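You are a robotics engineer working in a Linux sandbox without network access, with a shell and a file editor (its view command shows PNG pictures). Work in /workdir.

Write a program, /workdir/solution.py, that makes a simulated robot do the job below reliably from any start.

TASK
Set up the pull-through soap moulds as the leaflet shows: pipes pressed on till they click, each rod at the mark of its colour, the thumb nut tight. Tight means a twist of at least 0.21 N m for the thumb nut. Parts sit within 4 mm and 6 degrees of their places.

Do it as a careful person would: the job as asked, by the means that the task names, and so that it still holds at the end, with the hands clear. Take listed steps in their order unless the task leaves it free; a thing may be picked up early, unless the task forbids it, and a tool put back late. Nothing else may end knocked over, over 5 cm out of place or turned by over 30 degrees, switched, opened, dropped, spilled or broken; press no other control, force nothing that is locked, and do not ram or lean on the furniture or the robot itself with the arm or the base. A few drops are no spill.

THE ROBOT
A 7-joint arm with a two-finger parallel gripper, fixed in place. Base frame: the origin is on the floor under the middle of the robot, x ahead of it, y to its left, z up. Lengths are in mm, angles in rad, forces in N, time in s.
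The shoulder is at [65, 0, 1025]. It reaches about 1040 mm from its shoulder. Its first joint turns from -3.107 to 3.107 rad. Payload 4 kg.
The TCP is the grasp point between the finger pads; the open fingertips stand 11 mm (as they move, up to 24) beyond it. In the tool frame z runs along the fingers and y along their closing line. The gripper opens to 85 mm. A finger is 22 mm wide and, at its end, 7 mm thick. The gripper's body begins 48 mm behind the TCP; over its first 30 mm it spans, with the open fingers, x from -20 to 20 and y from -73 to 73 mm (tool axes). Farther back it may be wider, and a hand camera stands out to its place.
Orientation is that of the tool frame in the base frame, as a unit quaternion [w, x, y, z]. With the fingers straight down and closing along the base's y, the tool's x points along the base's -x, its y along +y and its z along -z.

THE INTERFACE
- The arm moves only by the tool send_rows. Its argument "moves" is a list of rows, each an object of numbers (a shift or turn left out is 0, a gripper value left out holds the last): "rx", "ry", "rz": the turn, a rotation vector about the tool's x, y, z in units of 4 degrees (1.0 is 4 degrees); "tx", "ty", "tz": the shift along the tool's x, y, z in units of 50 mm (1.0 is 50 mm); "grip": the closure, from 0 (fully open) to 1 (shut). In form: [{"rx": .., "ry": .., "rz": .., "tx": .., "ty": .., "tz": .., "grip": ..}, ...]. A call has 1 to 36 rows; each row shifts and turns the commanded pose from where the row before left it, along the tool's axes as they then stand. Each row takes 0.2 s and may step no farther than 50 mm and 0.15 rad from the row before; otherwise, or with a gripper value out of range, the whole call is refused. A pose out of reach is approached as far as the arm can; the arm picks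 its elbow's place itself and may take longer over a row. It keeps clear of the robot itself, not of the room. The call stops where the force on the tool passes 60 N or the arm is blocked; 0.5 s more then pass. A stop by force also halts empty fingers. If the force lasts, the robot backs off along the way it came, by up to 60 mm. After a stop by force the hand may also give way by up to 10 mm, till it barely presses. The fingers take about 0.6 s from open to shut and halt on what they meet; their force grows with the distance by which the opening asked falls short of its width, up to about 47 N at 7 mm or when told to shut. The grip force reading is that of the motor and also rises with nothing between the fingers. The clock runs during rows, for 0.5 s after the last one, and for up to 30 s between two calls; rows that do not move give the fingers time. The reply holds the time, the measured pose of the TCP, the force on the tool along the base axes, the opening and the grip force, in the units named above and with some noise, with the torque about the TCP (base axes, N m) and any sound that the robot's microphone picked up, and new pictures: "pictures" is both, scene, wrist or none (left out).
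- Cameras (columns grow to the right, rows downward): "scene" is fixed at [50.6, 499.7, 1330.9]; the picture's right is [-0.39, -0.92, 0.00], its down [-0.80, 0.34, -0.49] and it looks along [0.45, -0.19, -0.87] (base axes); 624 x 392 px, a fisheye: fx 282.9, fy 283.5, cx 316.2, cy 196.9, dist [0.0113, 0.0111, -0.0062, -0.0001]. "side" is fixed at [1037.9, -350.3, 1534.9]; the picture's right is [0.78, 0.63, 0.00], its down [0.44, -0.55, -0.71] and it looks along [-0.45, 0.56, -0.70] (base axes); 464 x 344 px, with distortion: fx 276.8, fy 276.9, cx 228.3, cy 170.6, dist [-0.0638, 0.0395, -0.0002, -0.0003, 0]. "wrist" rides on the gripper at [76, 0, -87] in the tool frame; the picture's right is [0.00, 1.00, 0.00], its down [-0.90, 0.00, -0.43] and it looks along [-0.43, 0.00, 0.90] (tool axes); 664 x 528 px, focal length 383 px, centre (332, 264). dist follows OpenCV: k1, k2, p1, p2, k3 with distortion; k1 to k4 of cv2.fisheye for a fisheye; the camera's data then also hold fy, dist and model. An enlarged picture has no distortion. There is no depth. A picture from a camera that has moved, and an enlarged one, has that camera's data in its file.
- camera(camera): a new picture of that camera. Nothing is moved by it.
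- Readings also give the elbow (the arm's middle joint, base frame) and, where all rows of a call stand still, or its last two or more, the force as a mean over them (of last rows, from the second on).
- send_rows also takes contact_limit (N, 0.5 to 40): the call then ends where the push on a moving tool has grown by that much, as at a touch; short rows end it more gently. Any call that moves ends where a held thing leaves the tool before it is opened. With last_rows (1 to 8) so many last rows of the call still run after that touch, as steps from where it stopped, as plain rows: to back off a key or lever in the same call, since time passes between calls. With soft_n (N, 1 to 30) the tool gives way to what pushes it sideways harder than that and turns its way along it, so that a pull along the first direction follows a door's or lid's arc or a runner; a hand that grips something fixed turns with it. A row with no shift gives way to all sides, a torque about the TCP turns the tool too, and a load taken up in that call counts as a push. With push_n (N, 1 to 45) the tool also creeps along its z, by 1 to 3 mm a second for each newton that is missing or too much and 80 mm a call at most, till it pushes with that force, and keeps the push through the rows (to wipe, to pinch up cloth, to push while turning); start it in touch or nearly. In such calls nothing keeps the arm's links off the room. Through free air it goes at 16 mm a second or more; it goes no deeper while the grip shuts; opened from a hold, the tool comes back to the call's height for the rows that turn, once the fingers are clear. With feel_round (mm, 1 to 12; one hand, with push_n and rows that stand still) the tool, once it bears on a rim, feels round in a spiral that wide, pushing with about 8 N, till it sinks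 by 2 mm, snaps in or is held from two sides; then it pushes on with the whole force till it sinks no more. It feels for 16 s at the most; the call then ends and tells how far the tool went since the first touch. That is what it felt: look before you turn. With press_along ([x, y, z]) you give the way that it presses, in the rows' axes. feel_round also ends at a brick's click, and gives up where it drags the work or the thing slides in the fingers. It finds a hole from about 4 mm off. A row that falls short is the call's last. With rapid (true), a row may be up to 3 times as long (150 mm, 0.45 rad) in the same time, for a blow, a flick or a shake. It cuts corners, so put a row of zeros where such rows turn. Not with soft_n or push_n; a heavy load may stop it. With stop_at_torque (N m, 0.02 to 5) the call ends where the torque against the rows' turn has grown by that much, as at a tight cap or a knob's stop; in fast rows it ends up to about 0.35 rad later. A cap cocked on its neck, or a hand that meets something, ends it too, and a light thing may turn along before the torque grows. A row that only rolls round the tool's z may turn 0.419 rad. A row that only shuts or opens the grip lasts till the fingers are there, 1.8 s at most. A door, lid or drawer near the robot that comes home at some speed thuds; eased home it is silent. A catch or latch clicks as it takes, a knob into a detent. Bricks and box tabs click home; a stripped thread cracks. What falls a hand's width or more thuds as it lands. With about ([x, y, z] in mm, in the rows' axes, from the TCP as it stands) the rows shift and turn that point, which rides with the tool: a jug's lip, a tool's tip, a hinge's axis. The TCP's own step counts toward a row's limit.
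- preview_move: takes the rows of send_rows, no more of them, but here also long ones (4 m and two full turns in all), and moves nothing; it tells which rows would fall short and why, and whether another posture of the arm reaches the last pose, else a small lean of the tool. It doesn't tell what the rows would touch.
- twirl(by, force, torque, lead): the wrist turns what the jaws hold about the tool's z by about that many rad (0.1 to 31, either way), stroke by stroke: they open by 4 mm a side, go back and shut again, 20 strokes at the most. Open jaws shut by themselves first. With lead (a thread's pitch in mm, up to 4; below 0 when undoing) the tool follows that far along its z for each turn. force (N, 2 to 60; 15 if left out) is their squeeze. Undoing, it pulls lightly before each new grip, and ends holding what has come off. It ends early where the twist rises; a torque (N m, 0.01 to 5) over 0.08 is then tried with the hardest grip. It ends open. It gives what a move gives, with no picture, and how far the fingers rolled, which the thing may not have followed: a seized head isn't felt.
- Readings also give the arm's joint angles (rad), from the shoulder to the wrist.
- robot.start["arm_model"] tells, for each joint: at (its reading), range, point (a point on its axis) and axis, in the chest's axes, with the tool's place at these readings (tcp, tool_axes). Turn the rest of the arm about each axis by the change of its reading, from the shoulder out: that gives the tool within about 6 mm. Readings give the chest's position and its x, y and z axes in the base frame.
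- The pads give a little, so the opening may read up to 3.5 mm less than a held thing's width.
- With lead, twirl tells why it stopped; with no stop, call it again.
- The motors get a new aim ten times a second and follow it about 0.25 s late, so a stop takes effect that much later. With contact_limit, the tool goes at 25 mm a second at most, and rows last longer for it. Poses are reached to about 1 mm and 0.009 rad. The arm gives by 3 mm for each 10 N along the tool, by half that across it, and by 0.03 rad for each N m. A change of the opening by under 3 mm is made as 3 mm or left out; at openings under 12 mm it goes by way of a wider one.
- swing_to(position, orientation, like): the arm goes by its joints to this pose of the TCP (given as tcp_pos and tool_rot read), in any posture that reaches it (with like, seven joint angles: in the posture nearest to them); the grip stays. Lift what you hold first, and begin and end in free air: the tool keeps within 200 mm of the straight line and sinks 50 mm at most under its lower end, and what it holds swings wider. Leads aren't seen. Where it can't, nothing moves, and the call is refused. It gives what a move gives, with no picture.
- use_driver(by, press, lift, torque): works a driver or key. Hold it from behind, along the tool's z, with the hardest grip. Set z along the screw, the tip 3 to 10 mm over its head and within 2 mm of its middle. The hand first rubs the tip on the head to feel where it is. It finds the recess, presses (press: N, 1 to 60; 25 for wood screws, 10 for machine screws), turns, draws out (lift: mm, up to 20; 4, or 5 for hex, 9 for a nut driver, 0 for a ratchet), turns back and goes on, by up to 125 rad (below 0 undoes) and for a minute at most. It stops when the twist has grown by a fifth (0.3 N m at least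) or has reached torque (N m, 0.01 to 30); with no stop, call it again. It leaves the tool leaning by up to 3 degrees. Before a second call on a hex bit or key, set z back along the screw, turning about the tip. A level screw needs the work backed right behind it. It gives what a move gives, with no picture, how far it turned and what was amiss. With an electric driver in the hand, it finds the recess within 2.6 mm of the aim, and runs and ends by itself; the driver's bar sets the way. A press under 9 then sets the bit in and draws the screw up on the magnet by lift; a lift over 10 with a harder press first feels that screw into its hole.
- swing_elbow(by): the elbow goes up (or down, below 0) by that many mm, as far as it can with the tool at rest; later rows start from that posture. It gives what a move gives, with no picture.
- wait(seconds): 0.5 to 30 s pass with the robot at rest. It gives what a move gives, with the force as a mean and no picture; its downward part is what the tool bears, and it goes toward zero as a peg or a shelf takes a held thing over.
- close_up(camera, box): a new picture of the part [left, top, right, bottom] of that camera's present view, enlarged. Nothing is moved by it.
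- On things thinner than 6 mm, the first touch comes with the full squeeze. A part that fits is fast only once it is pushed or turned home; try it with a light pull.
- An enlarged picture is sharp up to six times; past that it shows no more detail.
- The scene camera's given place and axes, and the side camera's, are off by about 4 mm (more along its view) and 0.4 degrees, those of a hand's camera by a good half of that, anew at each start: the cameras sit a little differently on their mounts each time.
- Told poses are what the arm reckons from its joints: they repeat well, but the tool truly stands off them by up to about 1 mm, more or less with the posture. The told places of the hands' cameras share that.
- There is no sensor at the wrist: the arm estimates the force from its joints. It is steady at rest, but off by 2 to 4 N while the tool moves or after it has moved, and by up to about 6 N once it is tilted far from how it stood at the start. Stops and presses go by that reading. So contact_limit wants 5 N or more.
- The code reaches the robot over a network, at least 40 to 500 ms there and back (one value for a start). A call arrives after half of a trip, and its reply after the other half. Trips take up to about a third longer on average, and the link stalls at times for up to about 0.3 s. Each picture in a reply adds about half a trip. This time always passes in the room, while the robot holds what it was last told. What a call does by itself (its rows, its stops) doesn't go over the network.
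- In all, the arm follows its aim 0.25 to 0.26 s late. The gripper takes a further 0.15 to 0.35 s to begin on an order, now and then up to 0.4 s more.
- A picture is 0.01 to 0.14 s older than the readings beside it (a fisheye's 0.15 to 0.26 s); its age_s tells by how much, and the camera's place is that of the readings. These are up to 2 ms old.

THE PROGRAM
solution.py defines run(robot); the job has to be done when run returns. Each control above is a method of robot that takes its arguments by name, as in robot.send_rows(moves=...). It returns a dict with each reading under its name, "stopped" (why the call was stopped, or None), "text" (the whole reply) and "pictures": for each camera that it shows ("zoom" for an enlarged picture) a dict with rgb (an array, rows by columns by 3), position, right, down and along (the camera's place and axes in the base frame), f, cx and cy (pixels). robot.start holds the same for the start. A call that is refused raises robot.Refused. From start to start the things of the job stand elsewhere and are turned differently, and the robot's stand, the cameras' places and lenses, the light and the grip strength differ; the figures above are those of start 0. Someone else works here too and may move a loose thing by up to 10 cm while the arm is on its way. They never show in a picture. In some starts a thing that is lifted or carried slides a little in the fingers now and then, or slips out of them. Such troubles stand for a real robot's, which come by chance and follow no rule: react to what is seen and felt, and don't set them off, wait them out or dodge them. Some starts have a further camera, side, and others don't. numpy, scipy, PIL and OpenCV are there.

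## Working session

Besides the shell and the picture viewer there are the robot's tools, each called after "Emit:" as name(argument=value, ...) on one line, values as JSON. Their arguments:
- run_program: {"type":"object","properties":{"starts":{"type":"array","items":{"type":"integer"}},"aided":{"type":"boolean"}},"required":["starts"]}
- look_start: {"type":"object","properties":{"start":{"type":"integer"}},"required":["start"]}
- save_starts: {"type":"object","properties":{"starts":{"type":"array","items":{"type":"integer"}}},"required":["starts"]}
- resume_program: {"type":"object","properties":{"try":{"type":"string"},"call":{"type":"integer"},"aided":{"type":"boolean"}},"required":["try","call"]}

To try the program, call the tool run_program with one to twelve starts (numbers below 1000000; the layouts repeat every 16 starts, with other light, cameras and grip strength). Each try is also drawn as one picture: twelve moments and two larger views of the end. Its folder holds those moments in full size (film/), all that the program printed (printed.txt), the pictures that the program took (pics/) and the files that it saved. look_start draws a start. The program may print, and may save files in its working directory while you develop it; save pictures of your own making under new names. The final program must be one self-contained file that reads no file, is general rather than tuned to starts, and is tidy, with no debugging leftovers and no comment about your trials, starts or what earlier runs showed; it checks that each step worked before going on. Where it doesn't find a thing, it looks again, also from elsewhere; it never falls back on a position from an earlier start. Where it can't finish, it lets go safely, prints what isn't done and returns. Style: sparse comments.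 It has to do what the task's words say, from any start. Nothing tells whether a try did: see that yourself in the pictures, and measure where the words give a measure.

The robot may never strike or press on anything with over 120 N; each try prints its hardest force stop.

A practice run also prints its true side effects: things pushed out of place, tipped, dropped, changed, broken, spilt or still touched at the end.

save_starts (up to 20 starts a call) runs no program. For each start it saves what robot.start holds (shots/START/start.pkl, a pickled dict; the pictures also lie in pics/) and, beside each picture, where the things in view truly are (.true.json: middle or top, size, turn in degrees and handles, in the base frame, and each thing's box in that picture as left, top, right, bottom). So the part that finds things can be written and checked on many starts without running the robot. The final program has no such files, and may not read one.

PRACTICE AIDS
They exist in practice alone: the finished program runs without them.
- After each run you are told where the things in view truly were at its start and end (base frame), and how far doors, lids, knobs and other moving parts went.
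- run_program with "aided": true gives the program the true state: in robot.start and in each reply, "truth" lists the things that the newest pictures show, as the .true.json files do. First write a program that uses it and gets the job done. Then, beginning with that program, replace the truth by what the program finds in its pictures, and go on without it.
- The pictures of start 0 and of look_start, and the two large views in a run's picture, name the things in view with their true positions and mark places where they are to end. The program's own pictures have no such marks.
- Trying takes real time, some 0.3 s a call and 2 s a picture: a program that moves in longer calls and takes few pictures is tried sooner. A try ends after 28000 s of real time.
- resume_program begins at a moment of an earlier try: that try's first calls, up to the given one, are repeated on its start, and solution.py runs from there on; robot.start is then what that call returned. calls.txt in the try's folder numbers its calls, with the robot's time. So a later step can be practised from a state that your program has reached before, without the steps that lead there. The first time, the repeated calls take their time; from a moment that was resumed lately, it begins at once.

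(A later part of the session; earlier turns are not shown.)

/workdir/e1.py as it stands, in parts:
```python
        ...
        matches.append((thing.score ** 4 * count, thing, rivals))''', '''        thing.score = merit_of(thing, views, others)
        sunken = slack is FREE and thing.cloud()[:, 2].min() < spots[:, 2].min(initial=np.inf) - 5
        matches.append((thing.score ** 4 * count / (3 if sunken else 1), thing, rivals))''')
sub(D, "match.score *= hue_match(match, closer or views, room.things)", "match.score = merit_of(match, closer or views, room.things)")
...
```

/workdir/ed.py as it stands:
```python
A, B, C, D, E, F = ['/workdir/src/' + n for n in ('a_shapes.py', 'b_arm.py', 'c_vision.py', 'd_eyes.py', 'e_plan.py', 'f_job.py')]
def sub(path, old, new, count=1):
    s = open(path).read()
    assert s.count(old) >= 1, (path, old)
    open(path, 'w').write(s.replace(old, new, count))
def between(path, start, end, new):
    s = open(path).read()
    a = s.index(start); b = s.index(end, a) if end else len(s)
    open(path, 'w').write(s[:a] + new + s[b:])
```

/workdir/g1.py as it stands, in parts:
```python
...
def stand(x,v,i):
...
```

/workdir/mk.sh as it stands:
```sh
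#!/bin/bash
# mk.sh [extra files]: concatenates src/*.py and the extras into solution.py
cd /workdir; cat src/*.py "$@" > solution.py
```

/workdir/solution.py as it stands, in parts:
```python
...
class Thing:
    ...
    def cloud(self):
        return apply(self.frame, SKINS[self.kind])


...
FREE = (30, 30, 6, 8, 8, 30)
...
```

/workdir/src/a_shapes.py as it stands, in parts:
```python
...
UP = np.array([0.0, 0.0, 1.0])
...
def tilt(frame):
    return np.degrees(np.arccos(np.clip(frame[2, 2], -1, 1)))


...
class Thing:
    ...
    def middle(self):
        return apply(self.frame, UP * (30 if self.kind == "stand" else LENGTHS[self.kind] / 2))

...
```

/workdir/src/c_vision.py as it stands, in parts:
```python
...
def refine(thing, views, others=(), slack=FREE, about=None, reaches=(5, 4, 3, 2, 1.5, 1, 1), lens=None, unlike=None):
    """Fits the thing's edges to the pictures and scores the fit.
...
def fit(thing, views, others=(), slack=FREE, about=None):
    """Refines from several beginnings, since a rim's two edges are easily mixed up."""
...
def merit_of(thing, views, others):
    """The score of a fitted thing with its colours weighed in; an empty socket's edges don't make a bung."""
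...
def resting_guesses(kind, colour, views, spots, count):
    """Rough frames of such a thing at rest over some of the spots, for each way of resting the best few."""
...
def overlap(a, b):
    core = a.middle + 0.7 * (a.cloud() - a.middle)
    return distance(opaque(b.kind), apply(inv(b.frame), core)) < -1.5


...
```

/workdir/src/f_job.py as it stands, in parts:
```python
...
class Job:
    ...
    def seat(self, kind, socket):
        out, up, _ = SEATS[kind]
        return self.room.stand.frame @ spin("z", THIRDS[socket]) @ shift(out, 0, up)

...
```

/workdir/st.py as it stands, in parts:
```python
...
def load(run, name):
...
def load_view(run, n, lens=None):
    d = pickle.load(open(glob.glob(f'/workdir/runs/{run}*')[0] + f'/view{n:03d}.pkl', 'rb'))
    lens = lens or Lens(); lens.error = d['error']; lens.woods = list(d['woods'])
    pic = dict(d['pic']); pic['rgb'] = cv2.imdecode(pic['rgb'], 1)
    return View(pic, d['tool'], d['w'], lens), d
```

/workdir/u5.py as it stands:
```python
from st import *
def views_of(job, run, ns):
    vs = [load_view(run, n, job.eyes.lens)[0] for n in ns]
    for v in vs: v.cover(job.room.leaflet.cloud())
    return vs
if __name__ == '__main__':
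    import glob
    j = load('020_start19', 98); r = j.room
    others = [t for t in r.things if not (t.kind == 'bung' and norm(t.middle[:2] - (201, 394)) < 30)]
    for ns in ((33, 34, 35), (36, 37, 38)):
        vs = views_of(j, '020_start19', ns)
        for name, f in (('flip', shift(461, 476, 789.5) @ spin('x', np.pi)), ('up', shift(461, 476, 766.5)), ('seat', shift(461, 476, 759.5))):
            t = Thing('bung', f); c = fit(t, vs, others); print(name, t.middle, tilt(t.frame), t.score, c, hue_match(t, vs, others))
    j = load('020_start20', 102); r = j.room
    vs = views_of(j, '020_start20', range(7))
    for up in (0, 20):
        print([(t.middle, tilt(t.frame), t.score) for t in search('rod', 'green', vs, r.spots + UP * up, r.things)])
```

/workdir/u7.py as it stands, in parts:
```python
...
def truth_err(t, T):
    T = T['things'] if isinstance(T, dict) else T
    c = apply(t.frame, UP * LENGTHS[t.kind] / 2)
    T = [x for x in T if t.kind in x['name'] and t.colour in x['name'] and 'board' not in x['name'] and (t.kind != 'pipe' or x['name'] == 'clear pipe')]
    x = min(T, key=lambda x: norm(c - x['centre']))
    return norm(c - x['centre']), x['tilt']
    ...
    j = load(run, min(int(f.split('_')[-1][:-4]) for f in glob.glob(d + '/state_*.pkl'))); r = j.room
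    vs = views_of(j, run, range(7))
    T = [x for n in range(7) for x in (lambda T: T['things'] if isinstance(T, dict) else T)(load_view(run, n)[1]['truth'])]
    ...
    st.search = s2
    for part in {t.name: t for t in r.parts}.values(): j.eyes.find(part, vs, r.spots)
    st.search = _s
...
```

```bash
cd /workdir && (python3 u7.py 023_start30 022_start20 > o1.txt 2>&1 & python3 u7.py 023_start31 023_start29 > o2.txt 2>&1; wait); cat o1.txt o2.txt
```

```text
023_start30 cpu 45 yoke s0.77 e22 t1/0; bung s0.67 e5 t0/0; bung s0.53 e209 t4/0; bung s0.47 e199 t5/0; brown rod s0.74 e4 t99/97; pink rod s0.77 e7 t0/0; green rod s0.74 e7 t1/0; nut s0.83 e4 t4/0; pipe s0.62 e5 t91/90; pipe s0.66 e5 t90/90; pipe s0.58 e5 t0/0
022_start20 cpu 46 yoke s0.75 e22 t0/0; bung s0.78 e5 t1/0; bung s0.74 e4 t1/0; bung s0.76 e2 t2/0; brown rod s0.77 e5 t0/0; pink rod s0.79 e4 t0/0; green rod s0.62 e4 t86/86; nut s0.89 e5 t1/0; pipe s0.74 e5 t90/90; pipe s0.73 e5 t0/0; pipe s0.76 e4 t90/90
023_start31 cpu 46 yoke s0.80 e21 t0/0; bung s0.82 e4 t13/14; bung s0.76 e3 t12/12; bung s0.80 e3 t2/0; brown rod s0.79 e3 t0/0; pink rod s0.78 e3 t0/0; green rod s0.85 e3 t0/0; nut s0.84 e4 t1/0; pipe s0.79 e4 t90/90; pipe s0.75 e4 t0/0; pipe s0.69 e4 t90/90
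023_start29 cpu 38 yoke s0.74 e21 t0/0; bung s0.75 e8 t2/0; bung s0.74 e7 t8/9; bung s0.74 e9 t2/0; brown rod s0.79 e8 t0/0; pink rod s0.79 e8 t0/0; green rod s0.71 e7 t0/0; nut s0.83 e7 t2/0; pipe s0.72 e7 t90/90; pipe s0.71 e7 t90/90; pipe s0.64 e7 t0/0
```

```bash
cd /workdir && grep -h "search bung  v0-" runs/02[23]_*/log.txt | sed -E 's/<bung \[[^]]*\]//g' | cut -c1-170; cat u5.py | head -20; sed -i 's/    vs = views_of(j, run, range(7))/    err = j.eyes.lens.error.copy(); vs = views_of(j, run, range(7)); j.eyes.lens.error = err/; s/for part in {t.name: t for t in r.parts}.values(): j/for part in [t for t in {t.name: t for t in r.parts}.values() if t.kind in os.environ.get("K", t.kind)]: j/' u7.py; (K=bung python3 u7.py 023_start30 022_start20 022_start24 023_start25 > o1.txt 2>&1 & K=bung python3 u7.py 023_start31 023_start29 023_start27 022_start16 > o2.txt 2>&1; wait); cat o1.txt o2.txt
```

```text
  73.6 search bung  v0-6 [ t1.2 s0.73 err[-1.   0.   2.5] T0>  t0.8 s0.73 err[ 0.8 -0.9  6.8] T0>  t1.9 s0.71 err[-0.8  0.1  3.6] T0>]
  70.6 search bung  v0-6 [ t0.2 s0.79 err[ 0.3 -0.7  1. ] T0>  t1.1 s0.79 err[ 0.  -0.9  1. ] T0>  t1.0 s0.78 err[ 1.1 -0.7  1.2] T0>]
  69.6 search bung  v0-6 [ t2.5 s0.75 err[ 1.5 -1.   3.5] T0>  t2.0 s0.73 err[ 0.9 -0.2  1.7] T0>  t1.9 s0.70 err[ 1.  -0.3  3. ] T0>]
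  70.5 search bung  v0-6 [ t1.3 s0.80 err[-1.6 -0.6  3. ] T0>  t1.4 s0.78 err[-0.8 -1.1  4. ] T0>  t0.5 s0.74 err[-0.4  0.3  2.9] T0>]
  60.8 search bung  v0-6 [ t0.9 s0.78 err[-0.6  0.5  1.3] T0>  t1.6 s0.76 err[-0.6  0.3  0.9] T0>  t0.7 s0.73 err[-0.6 -0.1  1. ] T0>]
  63.6 search bung  v0-6 [ t1.2 s0.74 err[-2.1 -0.   1.2] T0>  t178.3 s0.85 err[ -1.5  -0.2 -10.4] T0>  t1.5 s0.76 err[-0.9  0.8  0.5] T0>]
  75.4 search bung  v0-6 [ t10.7 s0.79 err[-0.2 -0.4  2.4] T12>  t0.7 s0.72 err[ 0.6 -0.2  2.8] T0>  t1.4 s0.72 err[-0.7  0.1  1.3] T0>]
  65.7 search bung  v0-6 [ t1.9 s0.72 err[ 0.7 -0.1  1.9] T0>  t1.8 s0.69 err[ 0.4 -0.6  1.7] T0>  t177.9 s0.73 err[ 0.8 -0.5 -8.5] T0>]
  63.2 search bung  v0-6 [ t1.3 s0.74 err[0.5 0.6 1.1] T0>  t1.3 s0.74 err[1.4 0.6 2.7] T0>  t1.2 s0.74 err[1.  0.2 2.9] T0>]
  68.4 search bung  v0-6 [ t178.7 s0.86 err[  0.1   0.8 -10.4] T0>  t1.1 s0.74 err[ 0.4 -0.4  0.3] T0>  t1.1 s0.70 err[ 0.   0.2 -0. ] T0>]
  67.1 search bung  v0-6 [ t1.4 s0.70 err[-0.2  0.1 -0.3] T0>  t1.2 s0.69 err[-0.9 -0.2  0.2] T0>  t1.5 s0.67 err[0.5 0.  0.7] T0>]
  63.9 search bung  v0-6 [ t1.1 s0.75 err[ 0.2 -0.1  0.4] T0>  t8.1 s0.74 err[-0.2 -0.4  0.2] T9>  t1.6 s0.75 err[-0.4  0.2  1.3] T0>]
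  67.0 search bung  v0-7 [ t0.3 s0.80 err[0.3 1.  1.6] T0>  t8.9 s0.56 err[211.8   1.   18.2] T0>  t8.5 s0.54 err[176.4 -94.5  18.9] T0>]
 118.8 search bung  v0-19 [ t1.5 s0.80 err[-0.1  0.2  0.1] T0>]
  61.2 search bung  v0-6 [ t12.4 s0.82 err[ 0.1 -0.1 -0.1] T14>  t169.2 s0.85 err[ 0.7  2.4 -9.3] T12>  t1.3 s0.81 err[ 0.8 -0.2 -0.6] T0>]
from st import *
def views_of(job, run, ns):
    vs = [load_view(run, n, job.eyes.lens)[0] for n in ns]
    for v in vs: v.cover(job.room.leaflet.cloud())
    return vs
if __name__ == '__main__':
    import glob
    j = load('020_start19', 98); r = j.room
    others = [t for t in r.things if not (t.kind == 'bung' and norm(t.middle[:2] - (201, 394)) < 30)]
    for ns in ((33, 34, 35), (36, 37, 38)):
        vs = views_of(j, '020_start19', ns)
        for name, f in (('flip', shift(461, 476, 789.5) @ spin('x', np.pi)), ('up', shift(461, 476, 766.5)), ('seat', shift(461, 476, 759.5))):
            t = Thing('bung', f); c = fit(t, vs, others); print(name, t.middle, tilt(t.frame), t.score, c, hue_match(t, vs, others))
    j = load('020_start20', 102); r = j.room
    vs = views_of(j, '020_start20', range(7))
    for up in (0, 20):
        print([(t.middle, tilt(t.frame), t.score) for t in search('rod', 'green', vs, r.spots + UP * up, r.things)])
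023_start30 cpu 15 bung s0.80 e2 t0/0; bung s0.71 e2 t8/10; bung s0.60 e2 t0/0
022_start20 cpu 15 bung s0.79 e1 t0/0; bung s0.79 e1 t1/0; bung s0.78 e2 t1/0
022_start24 cpu 17 bung s0.74 e2 t1/0; bung s0.85 e11 t178/0; bung s0.76 e1 t1/0
023_start25 cpu 14 bung s0.72 e2 t2/0; bung s0.69 e2 t2/0; bung s0.66 e3 t3/0
023_start31 cpu 19 bung s0.82 e0 t12/14; bung s0.75 e1 t11/12; bung s0.81 e1 t1/0
023_start29 cpu 15 bung s0.75 e0 t1/0; bung s0.74 e0 t8/9; bung s0.75 e1 t2/0
023_start27 cpu 16 bung s0.86 e10 t179/0; bung s0.74 e1 t1/0; bung s0.70 e0 t1/0
022_start16 cpu 16 bung s0.73 e3 t1/0; bung s0.73 e7 t1/0; bung s0.71 e4 t2/0
```

```bash
cd /workdir && cat > u10.py <<'E'
from st import *
from u5 import views_of
from u7 import truth_err
import st
def cands(kind, colour, views, spots, others, wanted, T, hints=()):
    out = []
    for frame in [*hints, *resting_guesses(kind, colour, views, spots, 4 * wanted + 2)]:
        thing = Thing(kind, frame, colour)
        count = refine(thing, views, others)[1]
        if thing.score > 0.3: count = fit(thing, views, others)
        s = merit_of(thing, views, others)
        if s > 0.42 and not any(overlap(thing, t) for t in others):
            e, tt = truth_err(thing, T)
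            key = (tuple((thing.middle // 60).astype(int)[:2].tolist()), round(tilt(thing.frame) / 30) * 30, round(e / 5) * 5, tt)
            out.append((key, round(s, 2), count))
    best = {}
    for k, s, c in out:
        if k not in best or s > best[k][0]: best[k] = (s, c)
    for k in sorted(best): s, c = best[k]; print('   ', k, s, c, ' ^2 %.0f ^3 %.0f ^4 %.0f' % (s*s*c, s**3*c, s**4*c))
def first(run, kind, colour):
    d = glob.glob(f'runs/{run}*')[0]
    j = load(run, min(int(f.split('_')[-1][:-4]) for f in glob.glob(d + '/state_*.pkl'))); r = j.room
    err = j.eyes.lens.error.copy(); vs = views_of(j, run, range(7)); j.eyes.lens.error = err
    T = [x for n in range(7) for x in (lambda T: T['things'] if isinstance(T, dict) else T)(load_view(run, n)[1]['truth'])]
    spots = np.vstack([r.spots, r.spots[norm((r.spots - r.stand.middle)[:, :2], axis=1) < 95] + 20 * UP])
    print(run, kind, colour); cands(kind, colour, vs, spots, [r.stand, r.leaflet], 3 if kind == 'bung' else 1, T)
if sys.argv[1] == 'a':
    for run in ('022_start24', '023_start27', '023_start31'): first(run, 'bung', '')
    j = load('020_start19', 98); r = j.room
    others = [t for t in r.things if not (t.kind == 'bung' and norm(t.middle[:2] - (201, 394)) < 30)]
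    for ns in ((33, 34, 35), (36, 37, 38)):
        vs = views_of(j, '020_start19', ns); T = load_view('020_start19', ns[0])[1]['truth']; print('flip')
        sp = r.spots[norm(r.spots - (461, 476, 740), axis=1) < 100]
        cands('bung', '', vs, np.vstack([sp, sp + 20 * UP]), others, 1, T, [j.seat('bung', k) for k in range(3)])
else:
    for run in ('022_start20', '022_start21', '023_start25', '023_start27', '020_start17'): first(run, 'rod', 'green')
    for run in ('022_start24', '020_start17', '022_start22'): first(run, 'nut', '')
E
(python3 u10.py a > o1.txt 2>&1 & python3 u10.py b > o2.txt 2>&1; wait); cat o1.txt o2.txt
```

```text
022_start24 bung 
    ((5, -1), 0, 0, 0) 0.76 223  ^2 129 ^3 98 ^4 74
    ((5, -1), 180, 5, 0) 0.7 148  ^2 73 ^3 51 ^4 36
    ((7, 2), 0, 0, 0) 0.72 347  ^2 180 ^3 130 ^4 93
    ((7, 2), 180, 5, 0) 0.63 196  ^2 78 ^3 49 ^4 31
    ((7, 2), 180, 10, 0) 0.85 210  ^2 152 ^3 129 ^4 110
    ((8, 6), 0, 0, 0) 0.74 466  ^2 255 ^3 189 ^4 140
    ((8, 6), 180, 5, 0) 0.54 307  ^2 90 ^3 48 ^4 26
    ((8, 6), 180, 10, 0) 0.47 291  ^2 64 ^3 30 ^4 14
023_start27 bung 
    ((2, 5), 0, 0, 0) 0.7 412  ^2 202 ^3 141 ^4 99
    ((2, 5), 150, 5, 0) 0.52 236  ^2 64 ^3 33 ^4 17
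    ((2, 12), 90, 130, 0) 0.44 215  ^2 42 ^3 18 ^4 8
    ((3, 10), 0, 0, 0) 0.76 471  ^2 272 ^3 207 ^4 157
    ((3, 10), 90, 10, 0) 0.45 298  ^2 60 ^3 27 ^4 12
    ((3, 10), 120, 5, 0) 0.51 310  ^2 81 ^3 41 ^4 21
    ((3, 10), 180, 10, 0) 0.86 301  ^2 223 ^3 191 ^4 165
    ((5, 3), 0, 0, 0) 0.74 367  ^2 201 ^3 149 ^4 110
    ((5, 3), 0, 5, 0) 0.46 370  ^2 78 ^3 36 ^4 17
    ((5, 3), 150, 5, 0) 0.49 204  ^2 49 ^3 24 ^4 12
    ((5, 3), 180, 5, 0) 0.54 223  ^2 65 ^3 35 ^4 19
023_start31 bung 
    ((5, -2), 0, 0, 0) 0.81 272  ^2 178 ^3 145 ^4 117
    ((5, -2), 180, 5, 0) 0.68 172  ^2 80 ^3 54 ^4 37
    ((5, 2), 0, 0, 14) 0.82 330  ^2 222 ^3 182 ^4 149
    ((5, 2), 180, 10, 14) 0.83 254  ^2 175 ^3 145 ^4 121
    ((8, 1), 0, 0, 12) 0.75 419  ^2 236 ^3 177 ^4 133
    ((8, 1), 180, 5, 12) 0.64 264  ^2 108 ^3 69 ^4 44
    ((8, 1), 180, 10, 12) 0.85 271  ^2 196 ^3 166 ^4 141
    ((9, 5), 90, 225, 12) 0.47 344  ^2 76 ^3 36 ^4 17
flip
    ((7, 7), 0, 5, 180) 0.46 320  ^2 68 ^3 31 ^4 14
    ((7, 7), 0, 10, 180) 0.5 318  ^2 80 ^3 40 ^4 20
    ((7, 7), 180, 0, 180) 0.74 200  ^2 110 ^3 81 ^4 60
flip
    ((7, 7), 0, 10, 180) 0.5 320  ^2 80 ^3 40 ^4 20
    ((7, 7), 180, 0, 180) 0.71 209  ^2 105 ^3 75 ^4 53
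022_start20 rod green
    ((8, -3), 90, 0, 86) 0.66 559  ^2 244 ^3 161 ^4 106
    ((8, -3), 90, 5, 86) 0.58 547  ^2 184 ^3 107 ^4 62
022_start21 rod green
    ((8, 6), 90, 0, 85) 0.56 609  ^2 191 ^3 107 ^4 60
    ((8, 6), 90, 15, 85) 0.43 587  ^2 109 ^3 47 ^4 20
    ((9, 6), 90, 0, 85) 0.68 604  ^2 279 ^3 190 ^4 129
    ((9, 6), 90, 5, 85) 0.48 594  ^2 137 ^3 66 ^4 32
023_start25 rod green
    ((9, -2), 90, 0, 85) 0.66 747  ^2 325 ^3 215 ^4 142
    ((9, -2), 90, 5, 85) 0.55 747  ^2 226 ^3 124 ^4 68
023_start27 rod green
    ((7, 5), 90, 0, 85) 0.52 748  ^2 202 ^3 105 ^4 55
    ((7, 5), 90, 5, 85) 0.58 739  ^2 249 ^3 144 ^4 84
    ((8, 5), 90, 0, 85) 0.71 735  ^2 371 ^3 263 ^4 187
020_start17 rod green
    ((7, -1), 90, 0, 85) 0.64 387  ^2 159 ^3 101 ^4 65
    ((7, -1), 90, 5, 85) 0.58 392  ^2 132 ^3 76 ^4 44
    ((7, -1), 90, 15, 85) 0.45 375  ^2 76 ^3 34 ^4 15
    ((7, 0), 90, 0, 85) 0.64 397  ^2 163 ^3 104 ^4 67
    ((7, 0), 90, 5, 85) 0.62 388  ^2 149 ^3 92 ^4 57
022_start24 nut 
    ((6, -9), 30, 0, 40) 0.72 295  ^2 153 ^3 110 ^4 79
    ((6, -9), 30, 5, 40) 0.56 295  ^2 93 ^3 52 ^4 29
    ((6, -9), 90, 5, 40) 0.5 265  ^2 66 ^3 33 ^4 17
    ((6, -9), 180, 0, 40) 0.45 284  ^2 58 ^3 26 ^4 12
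    ((6, -9), 180, 5, 40) 0.44 285  ^2 55 ^3 24 ^4 11
020_start17 nut 
    ((5, -7), 0, 10, 32) 0.55 187  ^2 57 ^3 31 ^4 17
    ((5, -7), 30, 0, 32) 0.84 192  ^2 135 ^3 114 ^4 96
    ((5, -7), 90, 5, 32) 0.44 210  ^2 41 ^3 18 ^4 8
    ((5, -7), 90, 10, 32) 0.48 222  ^2 51 ^3 25 ^4 12
    ((5, -7), 180, 5, 32) 0.63 190  ^2 75 ^3 48 ^4 30
022_start22 nut 
    ((10, 2), 0, 0, 0) 0.86 367  ^2 271 ^3 233 ^4 201
    ((10, 2), 0, 5, 0) 0.76 368  ^2 213 ^3 162 ^4 123
    ((10, 2), 90, 5, 0) 0.48 354  ^2 82 ^3 39 ^4 19
    ((10, 2), 90, 10, 0) 0.47 354  ^2 78 ^3 37 ^4 17
    ((10, 2), 180, 10, 0) 0.67 382  ^2 171 ^3 115 ^4 77
```

```bash
cd /workdir && python3 - <<'E'
from ed import *
sub(C, '''        sunken = slack is FREE and thing.cloud()[:, 2].min() < spots[:, 2].min(initial=np.inf) - 5
        matches.append((thing.score ** 4 * count / (3 if sunken else 1), thing, rivals))''', '''        matches.append((thing.score ** 2 * count, thing, rivals))''')
E
sh mk.sh dev.py && python3 -c "import ast;ast.parse(open('solution.py').read())"; df -h /workdir | tail -1
```

```text
/dev/vda        252G  8.4G   73G  11% /
```

Emit:
run_program(starts=[32,33,34,35,36,37,43,46,47,40], aided=true)

```text
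start 32: the program ran to its end; ended at 984 s after 467 calls; force stops 0; side effects: none; picture: runs/024_start32/film.png
truly, at the start (base frame, mm): column stand middle [515.0, 408.0, 832.0], turned -45.0 degrees; pipe bung middle [315.0, 345.0, 755.0], turned -38.0 degrees; pipe bung middle [386.0, 508.0, 755.0], turned 9.0 degrees; pipe bung middle [79.0, 642.0, 755.0], turned 13.0 degrees; pink pull rod middle [737.0, 154.0, 822.0], turned -50.0 degrees; green pull rod middle [693.0, 341.0, 814.0], turned 148.0 degrees; brown pull rod middle [860.0, -28.0, 755.0], turned -138.0 degrees; three-armed yoke middle [619.0, 74.0, 764.0], turned -50.0 degrees; clear pipe middle [212.0, 477.0, 776.0], turned 83.0 degrees; clear pipe middle [192.0, 580.0, 808.0], turned -45.0 degrees; clear pipe middle [292.0, 644.0, 776.0], turned -169.0 degrees; thumb nut middle [693.0, 19.0, 758.0], turned -50.0 degrees; pull rod board middle [660.0, 89.0, 749.0], turned -50.0 degrees
truly, at the end (base frame, mm): column stand middle [515.0, 408.0, 832.0], turned -45.0 degrees; pipe bung middle [530.0, 353.0, 773.0], turned -135.0 degrees; pipe bung middle [556.0, 448.0, 773.0], turned -71.0 degrees; pipe bung middle [459.0, 424.0, 773.0], turned 42.0 degrees; pink pull rod middle [556.0, 449.0, 862.0], turned -18.0 degrees; green pull rod middle [458.0, 423.0, 862.0], turned 169.0 degrees; brown pull rod middle [531.0, 352.0, 862.0], turned 17.0 degrees; three-armed yoke middle [528.0, 422.0, 902.0], turned -45.0 degrees; clear pipe middle [530.0, 353.0, 836.0], turned -155.0 degrees; clear pipe middle [556.0, 448.0, 836.0], turned -77.0 degrees; clear pipe middle [459.0, 424.0, 836.0], turned -178.0 degrees; thumb nut middle [515.0, 408.0, 918.0], turned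 -27.0 degrees; pull-through mould leaflet middle [722.0, 561.0, 873.0], turned -36.0 degrees
Done: pipes clicked on, rods at their marks, yoke on, thumb nut tight.

start 33: the program ran to its end; ended at 992 s after 477 calls; force stops 0; side effects: none; picture: runs/024_start33/film.png
truly, at the start (base frame, mm): column stand middle [490.0, 79.0, 832.0], turned -98.0 degrees; pipe bung middle [442.0, 557.0, 755.0], turned -86.0 degrees; pipe bung middle [322.0, 195.0, 755.0], turned 173.0 degrees; pipe bung middle [398.0, 288.0, 763.0], turned 79.0 degrees; pink pull rod middle [481.0, -228.0, 822.0], turned 36.0 degrees; green pull rod middle [443.0, 0.0, 770.0], turned -31.0 degrees; brown pull rod middle [520.0, -296.0, 822.0], turned -89.0 degrees; three-armed yoke middle [355.0, -218.0, 764.0], turned -79.0 degrees; clear pipe middle [313.0, 494.0, 772.0], turned 159.0 degrees; clear pipe middle [396.0, 425.0, 808.0], turned -90.0 degrees; clear pipe middle [597.0, 483.0, 768.0], turned -154.0 degrees; thumb nut middle [333.0, -362.0, 753.0], turned -80.0 degrees; pipe board middle [396.0, 375.0, 744.0], turned -90.0 degrees; pull-through mould leaflet middle [759.0, 41.0, 873.0], turned -87.0 degrees; pull rod board middle [398.0, -226.0, 749.0], turned -79.0 degrees
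truly, at the end (base frame, mm): column stand middle [490.0, 79.0, 832.0], turned -98.0 degrees; pipe bung middle [455.0, 33.0, 773.0], turned 140.0 degrees; pipe bung middle [469.0, 133.0, 773.0], turned -160.0 degrees; pipe bung middle [547.0, 71.0, 773.0], turned 71.0 degrees; pink pull rod middle [547.0, 71.0, 862.0], turned 70.0 degrees; green pull rod middle [469.0, 132.0, 862.0], turned -49.0 degrees; brown pull rod middle [454.0, 33.0, 862.0], turned -47.0 degrees; three-armed yoke middle [510.0, 76.0, 902.0], turned -98.0 degrees; clear pipe middle [547.0, 71.0, 836.0], turned 112.0 degrees; clear pipe middle [469.0, 133.0, 836.0], turned -159.0 degrees; clear pipe middle [455.0, 33.0, 836.0], turned -172.0 degrees; thumb nut middle [490.0, 79.0, 918.0], turned 6.0 degrees; pull-through mould leaflet middle [759.0, 41.0, 873.0], turned -87.0 degrees
pipe moved? | Done: pipes clicked on, rods at their marks, yoke on, thumb nut tight.

start 34: the program ran to its end; ended at 1032 s after 438 calls; force stops 0; side effects: none; picture: runs/024_start34/film.png
truly, at the start (base frame, mm): column stand middle [546.0, 70.0, 832.0], turned -90.0 degrees; pipe bung middle [542.0, 228.0, 755.0], turned 28.0 degrees; pipe bung middle [432.0, 547.0, 755.0], turned -146.0 degrees; pipe bung middle [337.0, 175.0, 755.0], turned 57.0 degrees; pink pull rod middle [700.0, -212.0, 755.0], turned -47.0 degrees; green pull rod middle [539.0, -82.0, 814.0], turned -83.0 degrees; brown pull rod middle [539.0, -319.0, 822.0], turned -92.0 degrees; three-armed yoke middle [401.0, -225.0, 764.0], turned -92.0 degrees; clear pipe middle [319.0, 409.0, 776.0], turned -40.0 degrees; clear pipe middle [446.0, 425.0, 808.0], turned -90.0 degrees; clear pipe middle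 [572.0, 331.0, 776.0], turned 132.0 degrees; thumb nut middle [490.0, -415.0, 750.0], turned 175.0 degrees; pipe board middle [446.0, 375.0, 744.0], turned -90.0 degrees
truly, at the end (base frame, mm): column stand middle [546.0, 70.0, 832.0], turned -90.0 degrees; pipe bung middle [604.0, 70.0, 773.0], turned 19.0 degrees; pipe bung middle [517.0, 20.0, 773.0], turned 5.0 degrees; pipe bung middle [517.0, 120.0, 773.0], turned 97.0 degrees; pink pull rod middle [604.0, 70.0, 862.0], turned 138.0 degrees; green pull rod middle [517.0, 119.0, 862.0], turned -60.0 degrees; brown pull rod middle [517.0, 19.0, 862.0], turned -48.0 degrees; three-armed yoke middle [565.0, 70.0, 902.0], turned -90.0 degrees; clear pipe middle [517.0, 20.0, 836.0], turned -118.0 degrees; clear pipe middle [604.0, 70.0, 836.0], turned -134.0 degrees; clear pipe middle [517.0, 120.0, 836.0], turned 68.0 degrees; thumb nut middle [546.0, 70.0, 918.0], turned -148.0 degrees; pull-through mould leaflet middle [822.0, 104.0, 873.0], turned -83.0 degrees
Done: pipes clicked on, rods at their marks, yoke on, thumb nut tight.

start 35: the program ran to its end; ended at 971 s after 454 calls; force stops 0; side effects: none; picture: runs/024_start35/film.png
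truly, at the start (base frame, mm): column stand middle [407.0, 455.0, 832.0], turned -68.0 degrees; pipe bung middle [201.0, 394.0, 755.0], turned -126.0 degrees; pipe bung middle [292.0, 650.0, 760.0], turned 20.0 degrees; pipe bung middle [198.0, 835.0, 755.0], turned -103.0 degrees; pink pull rod middle [687.0, 251.0, 822.0], turned 175.0 degrees; green pull rod middle [613.0, 301.0, 822.0], turned -124.0 degrees; brown pull rod middle [711.0, 159.0, 822.0], turned -74.0 degrees; three-armed yoke middle [561.0, 146.0, 764.0], turned -49.0 degrees; clear pipe middle [50.0, 486.0, 776.0], turned 50.0 degrees; clear pipe middle [97.0, 635.0, 808.0], turned -49.0 degrees; clear pipe middle [166.0, 696.0, 808.0], turned -49.0 degrees; thumb nut middle [636.0, 92.0, 758.0], turned -49.0 degrees; pull rod board middle [602.0, 162.0, 749.0], turned -49.0 degrees
truly, at the end (base frame, mm): column stand middle [407.0, 455.0, 832.0], turned -68.0 degrees; pipe bung middle [362.0, 491.0, 773.0], turned -107.0 degrees; pipe bung middle [460.0, 476.0, 773.0], turned -100.0 degrees; pipe bung middle [399.0, 398.0, 773.0], turned 85.0 degrees; pink pull rod middle [460.0, 476.0, 862.0], turned -152.0 degrees; green pull rod middle [361.0, 490.0, 862.0], turned -88.0 degrees; brown pull rod middle [398.0, 397.0, 862.0], turned -33.0 degrees; three-armed yoke middle [424.0, 462.0, 902.0], turned -68.0 degrees; clear pipe middle [399.0, 398.0, 836.0], turned 155.0 degrees; clear pipe middle [460.0, 476.0, 836.0], turned -96.0 degrees; clear pipe middle [362.0, 491.0, 836.0], turned -29.0 degrees; thumb nut middle [407.0, 455.0, 918.0], turned -28.0 degrees; pull-through mould leaflet middle [646.0, 629.0, 873.0], turned -49.0 degrees
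pipe moved? | bung slipped | pipe slipped | Done: pipes clicked on, rods at their marks, yoke on, thumb nut tight.

start 36: the program ran to its end; ended at 1087 s after 528 calls; force stops 0; side effects: none; picture: runs/024_start36/film.png
truly, at the start (base frame, mm): column stand middle [496.0, -33.0, 832.0], turned -86.0 degrees; pipe bung middle [277.0, -27.0, 755.0], turned 24.0 degrees; pipe bung middle [350.0, 159.0, 755.0], turned -123.0 degrees; pipe bung middle [504.0, 138.0, 755.0], turned 66.0 degrees; pink pull rod middle [496.0, -354.0, 822.0], turned -85.0 degrees; green pull rod middle [485.0, -128.0, 769.0], turned 5.0 degrees; brown pull rod middle [515.0, -441.0, 822.0], turned -123.0 degrees; three-armed yoke middle [355.0, -351.0, 764.0], turned -85.0 degrees; clear pipe middle [282.0, 345.0, 776.0], turned 88.0 degrees; clear pipe middle [410.0, 338.0, 808.0], turned -97.0 degrees; clear pipe middle [511.0, 312.0, 776.0], turned 103.0 degrees; thumb nut middle [421.0, -508.0, 750.0], turned 116.0 degrees; pull-through mould leaflet middle [754.0, -57.0, 873.0], turned -94.0 degrees; pipe board middle [404.0, 288.0, 744.0], turned -97.0 degrees
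truly, at the end (base frame, mm): column stand middle [496.0, -33.0, 832.0], turned -86.0 degrees; pipe bung middle [464.0, 15.0, 773.0], turned 106.0 degrees; pipe bung middle [471.0, -85.0, 773.0], turned -82.0 degrees; pipe bung middle [555.0, -29.0, 773.0], turned 22.0 degrees; pink pull rod middle [554.0, -28.0, 862.0], turned -45.0 degrees; green pull rod middle [463.0, 15.0, 862.0], turned 143.0 degrees; brown pull rod middle [471.0, -84.0, 862.0], turned -94.0 degrees; three-armed yoke middle [515.0, -31.0, 902.0], turned -86.0 degrees; clear pipe middle [471.0, -85.0, 836.0], turned -92.0 degrees; clear pipe middle [555.0, -29.0, 836.0], turned -133.0 degrees; clear pipe middle [464.0, 15.0, 836.0], turned 163.0 degrees; thumb nut middle [496.0, -33.0, 918.0], turned 143.0 degrees; pull-through mould leaflet middle [754.0, -57.0, 873.0], turned -94.0 degrees
bung slipped | Done: pipes clicked on, rods at their marks, yoke on, thumb nut tight.

start 37: the program ran to its end; ended at 993 s after 482 calls; force stops 0; side effects: none; picture: runs/024_start37/film.png
truly, at the start (base frame, mm): column stand middle [435.0, 446.0, 832.0], turned -47.0 degrees; pipe bung middle [364.0, 278.0, 755.0], turned 76.0 degrees; pipe bung middle [72.0, 595.0, 763.0], turned -45.0 degrees; pipe bung middle [13.0, 519.0, 755.0], turned -70.0 degrees; pink pull rod middle [678.0, 187.0, 822.0], turned 116.0 degrees; green pull rod middle [540.0, 395.0, 770.0], turned 44.0 degrees; brown pull rod middle [834.0, 74.0, 755.0], turned -134.0 degrees; three-armed yoke middle [561.0, 135.0, 764.0], turned -49.0 degrees; clear pipe middle [193.0, 450.0, 768.0], turned -27.0 degrees; clear pipe middle [121.0, 651.0, 808.0], turned -45.0 degrees; clear pipe middle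 [186.0, 716.0, 808.0], turned -45.0 degrees; thumb nut middle [669.0, 72.0, 758.0], turned 153.0 degrees; pull rod board middle [602.0, 150.0, 749.0], turned -49.0 degrees
truly, at the end (base frame, mm): column stand middle [435.0, 446.0, 832.0], turned -47.0 degrees; pipe bung middle [447.0, 390.0, 773.0], turned 8.0 degrees; pipe bung middle [478.0, 486.0, 773.0], turned -144.0 degrees; pipe bung middle [380.0, 464.0, 773.0], turned -50.0 degrees; pink pull rod middle [478.0, 485.0, 862.0], turned 155.0 degrees; green pull rod middle [381.0, 463.0, 862.0], turned -46.0 degrees; brown pull rod middle [448.0, 390.0, 862.0], turned -143.0 degrees; three-armed yoke middle [450.0, 459.0, 902.0], turned -47.0 degrees; clear pipe middle [447.0, 390.0, 836.0], turned 159.0 degrees; clear pipe middle [478.0, 486.0, 836.0], turned -84.0 degrees; clear pipe middle [380.0, 464.0, 836.0], turned -83.0 degrees; thumb nut middle [435.0, 446.0, 918.0], turned 170.0 degrees; pull-through mould leaflet middle [651.0, 645.0, 873.0], turned -28.0 degrees
green rod sits askew in hand | pipe slipped | Done: pipes clicked on, rods at their marks, yoke on, thumb nut tight.

start 43: the program ran to its end; ended at 1471 s after 736 calls; force stops 0; side effects: none; picture: runs/024_start43/film.png
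truly, at the start (base frame, mm): column stand middle [410.0, 371.0, 832.0], turned 34.0 degrees; pipe bung middle [321.0, 215.0, 755.0], turned 134.0 degrees; pipe bung middle [177.0, 331.0, 755.0], turned -95.0 degrees; pipe bung middle [192.0, 611.0, 763.0], turned 115.0 degrees; pink pull rod middle [753.0, 359.0, 814.0], turned 4.0 degrees; green pull rod middle [480.0, 313.0, 770.0], turned -128.0 degrees; brown pull rod middle [797.0, 17.0, 755.0], turned -143.0 degrees; three-armed yoke middle [531.0, 94.0, 764.0], turned -46.0 degrees; clear pipe middle [100.0, 459.0, 776.0], turned -57.0 degrees; clear pipe middle [111.0, 571.0, 808.0], turned -47.0 degrees; clear pipe middle [131.0, 684.0, 773.0], turned 39.0 degrees; thumb nut middle [642.0, -50.0, 750.0], turned 158.0 degrees; pipe board middle [145.0, 535.0, 744.0], turned -47.0 degrees; pull-through mould leaflet middle [598.0, 622.0, 873.0], turned -31.0 degrees
truly, at the end (base frame, mm): column stand middle [410.0, 371.0, 832.0], turned 34.0 degrees; pipe bung middle [385.0, 319.0, 773.0], turned 18.0 degrees; pipe bung middle [378.0, 419.0, 773.0], turned -86.0 degrees; pipe bung middle [467.0, 375.0, 773.0], turned 11.0 degrees; pink pull rod middle [378.0, 419.0, 862.0], turned 32.0 degrees; green pull rod middle [383.0, 320.0, 862.0], turned -118.0 degrees; brown pull rod middle [467.0, 374.0, 862.0], turned 69.0 degrees; three-armed yoke middle [428.0, 372.0, 902.0], turned -86.0 degrees; clear pipe middle [378.0, 419.0, 836.0], turned -36.0 degrees; clear pipe middle [467.0, 375.0, 836.0], turned -86.0 degrees; clear pipe middle [385.0, 319.0, 836.0], turned -75.0 degrees; thumb nut middle [410.0, 371.0, 918.0], turned -169.0 degrees; pull-through mould leaflet middle [598.0, 622.0, 873.0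], turned -31.0 degrees
Done: pipes clicked on, rods at their marks, yoke on, thumb nut tight.

start 46: the program ran to its end; ended at 1396 s after 545 calls; force stops 0; side effects: none; picture: runs/024_start46/film.png
truly, at the start (base frame, mm): column stand middle [470.0, -96.0, 832.0], turned 10.0 degrees; pipe bung middle [243.0, 65.0, 759.0], turned 98.0 degrees; pipe bung middle [251.0, -41.0, 755.0], turned -97.0 degrees; pipe bung middle [499.0, 182.0, 763.0], turned 173.0 degrees; pink pull rod middle [491.0, -433.0, 822.0], turned -94.0 degrees; green pull rod middle [475.0, -328.0, 822.0], turned -173.0 degrees; brown pull rod middle [466.0, -654.0, 755.0], turned -173.0 degrees; three-armed yoke middle [351.0, -408.0, 764.0], turned -94.0 degrees; clear pipe middle [311.0, 258.0, 775.0], turned 125.0 degrees; clear pipe middle [403.0, 228.0, 808.0], turned -93.0 degrees; clear pipe middle [498.0, 265.0, 776.0], turned -135.0 degrees; thumb nut middle [303.0, -526.0, 758.0], turned 145.0 degrees; pull rod board middle [391.0, -426.0, 749.0], turned -94.0 degrees
truly, at the end (base frame, mm): 
pipe could not be made out in hand | pipe slipped | Stopped: pipe is nowhere in sight. Not done: pipe, rod, rod, rod, yoke, nut

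start 47: the program ran to its end; ended at 940 s after 452 calls; force stops 0; side effects: none; picture: runs/024_start47/film.png
truly, at the start (base frame, mm): column stand middle [523.0, -93.0, 832.0], turned -114.0 degrees; pipe bung middle [301.0, -86.0, 755.0], turned -111.0 degrees; pipe bung middle [515.0, 104.0, 760.0], turned -45.0 degrees; pipe bung middle [330.0, 147.0, 761.0], turned -18.0 degrees; pink pull rod middle [642.0, -381.0, 814.0], turned 6.0 degrees; green pull rod middle [540.0, -297.0, 822.0], turned -145.0 degrees; brown pull rod middle [560.0, -472.0, 822.0], turned 137.0 degrees; three-armed yoke middle [406.0, -362.0, 764.0], turned -92.0 degrees; clear pipe middle [364.0, 263.0, 776.0], turned 3.0 degrees; clear pipe middle [447.0, 287.0, 808.0], turned -102.0 degrees; clear pipe middle [551.0, 275.0, 776.0], turned -33.0 degrees; thumb nut middle [360.0, -518.0, 750.0], turned 88.0 degrees; pipe board middle [437.0, 238.0, 744.0], turned -102.0 degrees
truly, at the end (base frame, mm): column stand middle [523.0, -93.0, 832.0], turned -114.0 degrees; pipe bung middle [477.0, -127.0, 773.0], turned 165.0 degrees; pipe bung middle [576.0, -117.0, 773.0], turned -97.0 degrees; pipe bung middle [517.0, -36.0, 773.0], turned 23.0 degrees; pink pull rod middle [575.0, -116.0, 862.0], turned 24.0 degrees; green pull rod middle [517.0, -36.0, 863.0], turned -119.0 degrees; brown pull rod middle [476.0, -126.0, 862.0], turned 166.0 degrees; three-armed yoke middle [541.0, -101.0, 902.0], turned -114.0 degrees; clear pipe middle [576.0, -117.0, 836.0], turned 159.0 degrees; clear pipe middle [517.0, -36.0, 836.0], turned -178.0 degrees; clear pipe middle [477.0, -127.0, 836.0], turned -123.0 degrees; thumb nut middle [523.0, -93.0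, 918.0], turned 113.0 degrees; pull-through mould leaflet middle [817.0, -120.0, 873.0], turned -80.0 degrees
bung moved? | pipe moved? | Done: pipes clicked on, rods at their marks, yoke on, thumb nut tight.

start 40: the program ran to its end; ended at 883 s after 440 calls; force stops 0; side effects: none; picture: runs/024_start40/film.png
truly, at the start (base frame, mm): column stand middle [530.0, -106.0, 832.0], turned -7.0 degrees; pipe bung middle [441.0, 157.0, 763.0], turned 36.0 degrees; pipe bung middle [529.0, 385.0, 755.0], turned -50.0 degrees; pipe bung middle [310.0, -11.0, 755.0], turned -146.0 degrees; pink pull rod middle [579.0, -394.0, 822.0], turned -114.0 degrees; green pull rod middle [549.0, -305.0, 822.0], turned -91.0 degrees; brown pull rod middle [538.0, -471.0, 822.0], turned -79.0 degrees; three-armed yoke middle [407.0, -363.0, 764.0], turned -91.0 degrees; clear pipe middle [374.0, 357.0, 774.0], turned 28.0 degrees; clear pipe middle [437.0, 287.0, 808.0], turned -94.0 degrees; clear pipe middle [559.0, 172.0, 776.0], turned 37.0 degrees; thumb nut middle [398.0, -508.0, 753.0], turned -173.0 degrees; pipe board middle [434.0, 237.0, 744.0], turned -94.0 degrees
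truly, at the end (base frame, mm): column stand middle [530.0, -106.0, 832.0], turned -7.0 degrees; pipe bung middle [477.0, -129.0, 773.0], turned -101.0 degrees; pipe bung middle [536.0, -48.0, 773.0], turned -49.0 degrees; pipe bung middle [576.0, -140.0, 773.0], turned -129.0 degrees; pink pull rod middle [535.0, -49.0, 862.0], turned -88.0 degrees; green pull rod middle [476.0, -128.0, 862.0], turned -75.0 degrees; brown pull rod middle [577.0, -140.0, 862.0], turned -52.0 degrees; three-armed yoke middle [545.0, -117.0, 902.0], turned -127.0 degrees; clear pipe middle [576.0, -140.0, 836.0], turned 72.0 degrees; clear pipe middle [536.0, -48.0, 836.0], turned -169.0 degrees; clear pipe middle [477.0, -129.0, 836.0], turned 52.0 degrees; thumb nut middle [530.0, -106.0, 918.0], turned -146.0 degrees; pull-through mould leaflet middle [764.0, -124.0, 873.0], turned -91.0 degrees
Done: pipes clicked on, rods at their marks, yoke on, thumb nut tight.
```

```bash
cd /workdir; n=$(grep -n "could not be made" runs/024_start46/log.txt | head -1 | cut -d: -f1); sed -n "$((n-22)),$((n+45))p" runs/024_start46/log.txt | cut -c1-190
```

```text
 339.8 == ('pipe', 0) call 184 real 513 cpu 90
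 345.3 recognise [] -> <stand [471.1 -96.3 771.9] t0.0 s0.83 err[ 1.1 -0.3  1.4] T0> v66
 345.3 place [<stand [471.1 -96.3 771.9] t0.0 s0.00 err[ 1.1 -0.3  1.4] T0>] -> None v66
 345.3 in_fingers v67 <pipe [460.1 -38.3 874.7] t0.2 s0.83 err[ 1.1 -0.3  2.7] T0> d [-0.8 -0.3 -0.1] rot [ 0.1  0.1 -0. ] w 55.20
 347.8 in_fingers v68 <pipe [461.1 -38.8 859.5] t0.0 s0.84 err[1.1 0.2 1.5] T0> d [ 0.3 -0.4  0.6] rot [ 0.  -0.2  0. ] w 55.20
 352.4 lower [[461.  -39.1 777.9] 3 1.00] -> 2.93 v68
 353.6    reply stopped in row 2: touch {} tcp [461.3 -39.6 892.5] F [-1.1 -2.6  0.7] w 55.20 
 353.6 lower [[461.  -39.1 777.9] -4 4.00] -> 1.03 v68
 356.4    reply  {'heard': 'snap'} tcp [461.8 -39.9 891.4] F [-1.8 -2.5 17.3] w 55.20 
 356.4 push [20] -> tcp [461.8 -39.9 891.4] F [-1.8 -2.5 17.3] v68
 360.9 recognise [] -> <pipe [461.9 -39.5 838.4] t0.0 s0.81 err[ 1.9 -0.5  2.4] T0> v69
 360.9 check_seat [<pipe [461.  -39.1 837.9] t0.0 s0.84 err[ 1.  -0.1  1.9] T0> [pipe 0]] -> None v69
 360.9 == ('pipe', 1) call 200 real 541 cpu 91
 360.9 PICK <pipe [498.4 265.2 777.8] t89.3 s0.00 err[0.4 0.2 1.8] T90> pitch 45.00 w 56.00 lean 44.27 ytilt -0.00
 368.0 recognise [] -> <pipe [502.5 261.5 777.8] t89.3 s0.75 err[ 4.5 -3.5  1.8] T90> v71
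 368.0 place [<pipe [502.5 261.5 777.8] t89.3 s0.00 err[ 4.5 -3.5  1.8] T90>] -> None v71
 377.8 in_fingers v72 <pipe [499.9 265.1 802.2] t65.4 s0.49 err[-2.1  2.1 25.2] T86> d [ 1.1 -0.7  7.3] rot [ 0.5 23.1  0.5] w 48.10
 377.8 == ('pipe', 1) call 211 real 555 cpu 93
 385.6 in_fingers v74 <pipe [624.6 159.7 831.9] t0.0 s0.45 err[-22.4  -6.3   7.9] T21> d [0. 0. 0.] rot [0. 0. 0.] w 48.10
 391.8    reply stopped in row 10: touch {} tcp [638.6 162.4 858.7] F [ 0.  -0.2 -0.7] w 47.60 
 395.2 put_away [] -> None v74
 395.2 !! set_down [] v74
 395.2 PRINT the pipe could not be made out in the hand
 395.2 == ('pipe', 1) call 222 real 572 cpu 94
 409.8 search pipe  [v75 v76 v77] [<pipe [630.8 161.9 800.5] t0.2 s0.50 err[0.8 0.9 0.5] T0>]
 426.0 search pipe  v75-80 [<pipe [630.8 161.9 800.3] t0.1 s0.45 err[0.8 0.9 0.3] T0>]
 463.6 search pipe  v75-90 [<pipe [ 433.9 -137.7  835. ] t5.4 s0.45 err[-26.1 -98.7  -1. ] T0>]
 493.7 search pipe  v75-93 [<pipe [629.8 161.8 800.7] t0.7 s0.38 err[-0.2  0.8  0.7] T0>]
 531.2 seek [<pipe LOST [632.  160.7 813.6] t0.4 s0.45>] -> None v96
 531.2 == ('pipe', 1) call 267 real 700 cpu 141
 531.2 PICK <pipe [311.5 258.6 777.5] t89.6 s0.00 err[0.5 0.6 2.5] T90> pitch 45.00 w 56.00 lean 44.64 ytilt -0.00
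 539.7 recognise [] -> <pipe [313.5 261.  776.6] t90.2 s0.83 err[2.5 3.  1.6] T90> v98
 539.7 place [<pipe [313.5 261.  776.6] t90.2 s0.00 err[2.5 3.  1.6] T90>] -> None v98
 549.3 in_fingers v99 <pipe [312.5 261.1 806.7] t89.9 s0.83 err[2.5 2.1 0.7] T90> d [-0.6 -0.2  1.1] rot [-0.1  0.2 -0.1] w 55.90
 549.3 == ('pipe', 1) call 278 real 713 cpu 142
 560.2 in_fingers v101 <pipe [392.9 383.3 830.5] t0.2 s0.87 err[-0.1  0.3  2.5] T180> d [-0.3  0.5  0.4] rot [-0.1 -0.2 -0.1] w 55.90
 562.3 in_fingers v102 <pipe [391.9 384.6 817.1] t0.2 s0.87 err[-0.1 -0.4  3.1] T180> d [ 0.1 -0.1  0.2] rot [-0. -0. -0.] w 55.90
 566.5    reply stopped in row 9: touch {} tcp [390.8 377.3 844.5] F [-0.1 -2.3  0.8] w 55.90 
 566.5 lower [[392.  384.  741.9] -4 1.00] -> 1.05 v102
 569.7 recognise [] -> <pipe [391.7 383.8 801.9] t0.0 s0.81 err[-0.3 -0.2  1.9] T180> v103
 569.7 place [<pipe [391.7 383.8 801.9] t0.0 s0.87 err[-0.3 -0.2  1.9] T180>] -> None v103
 569.7 set_down [] -> None v103
 569.7 == ('pipe', 1) call 290 real 734 cpu 143
 569.7 PICK <pipe [391.7 383.8 801.9] t0.0 s0.87 err[-0.3 -0.2  1.9] T180> pitch 0.00 w 56.00 lean 0.01 ytilt -0.00
 580.8 recognise [] -> <pipe [392.2 384.8 801.9] t0.0 s0.82 err[0.2 0.8 1.9] T180> v105
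 580.8 place [<pipe [392.2 384.8 801.9] t0.0 s0.87 err[0.2 0.8 1.9] T180>] -> None v105
 590.2 in_fingers v106 <pipe [393.  385.3 832.3] t0.2 s0.85 err[1.  1.3 2.3] T180> d [ 1.1  0.3 -0.1] rot [-0.3 -0.1  0. ] w 54.70
 590.2 == ('pipe', 1) call 302 real 749 cpu 144
 592.4    reply stopped in row 4: the held thing left the tool {} tcp [391.7 384.9 972. ] F [ 0.1 -1.8 -0.4] w 0.00 
 592.4 PRINT the pipe has slipped out of the fingers
 595.4 == ('pipe', 1) call 305 real 753 cpu 144
 608.1 search pipe  [v107 v108 v109] [<pipe [630.8 161.8 800.4] t0.1 s0.51 err[0.8 0.8 0.4] T0> <pipe [480.6 110.7 772.1] t90.5 s0.23 err[-149.4  -50.3  -27.9] T0>]
 624.9 search pipe  v107-112 [<pipe [630.7 161.9 800.5] t0.1 s0.46 err[0.7 0.9 0.5] T0> <pipe [479.  110.7 771.4] t91.6 s0.23 err[-151.   -50.3  -28.6] T0>]
 662.9 search pipe  v107-122 [<pipe [630.  161.8 800.8] t0.4 s0.37 err[0.  0.8 0.8] T0> <pipe [479.1 110.8 771. ] t91.4 s0.19 err[-150.9  -50.2  -29. ] T0>]
 701.4 search pipe  v107-125 [<pipe [629.9 161.9 800.7] t0.5 s0.37 err[-0.1  0.9  0.7] T0> <pipe [478.8 110.8 770.7] t91.1 s0.23 err[-151.2  -50.2  -29.3] T0>]
 761.1 search pipe  v107-136 [<pipe [630.  161.9 800.8] t0.4 s0.38 err[-0.   0.9  0.8] T0> <pipe [323.5 258.9 768.7] t88.3 s0.21 err[ -68.5 -125.1  -61.3] T180>]
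 808.0 search pipe  v107-139 [<pipe [629.9 161.9 800.8] t0.5 s0.38 err[-0.1  0.9  0.8] T0> <pipe [323.5 258.9 768.6] t88.4 s0.20 err[ -68.5 -125.1  -61.4] T180>]
 876.7 search pipe  v107-150 [<pipe [630.1 161.9 800.7] t0.4 s0.38 err[0.1 0.9 0.7] T0> <pipe [478.6 110.8 770.6] t90.9 s0.24 err[-151.4  -50.2  -29.4] T0>]
 922.3 search pipe  v107-153 [<pipe [630.1 161.9 800.7] t0.4 s0.38 err[0.1 0.9 0.7] T0> <pipe [478.6 110.8 770.6] t90.9 s0.24 err[-151.4  -50.2  -29.4] T0>]
 967.3 place [<pipe [630.6 161.9 800.4] t0.1 s0.45 err[0.6 0.9 0.4] T0>] -> None v156
 967.3 seek [<pipe [630.6 161.9 800.4] t0.1 s0.45 err[0.6 0.9 0.4] T0>] -> None v156
 967.3 == ('pipe', 1) call 406 real 1260 cpu 434
 983.4 search pipe  [v157 v158 v159] [<pipe [390.8 383.2 797.9] t1.2 s0.30 err[ -1.2  -0.8 -32.1] T180>]
1003.7 search pipe  v157-166 [<pipe [992.4 489.1 774.6] t90.6 s0.54 err[362.4 328.1 -25.4] T0>]
1038.8 search pipe  v157-168 [<pipe [ 500.3 -168.3  826.4] t0.2 s0.17 err[  40.3 -129.3   -9.6] T0>]
1038.8 seek [<pipe LOST [392.9 385.4 919.9] t0.6 s0.85>] -> None v168
1038.8 == ('pipe', 1) call 433 real 1335 cpu 465
1038.8 PICK <pipe [630.6 161.9 800.4] t0.1 s0.45 err[0.6 0.9 0.4] T0> pitch 0.00 w 56.00 lean 0.08 ytilt 0.00
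```

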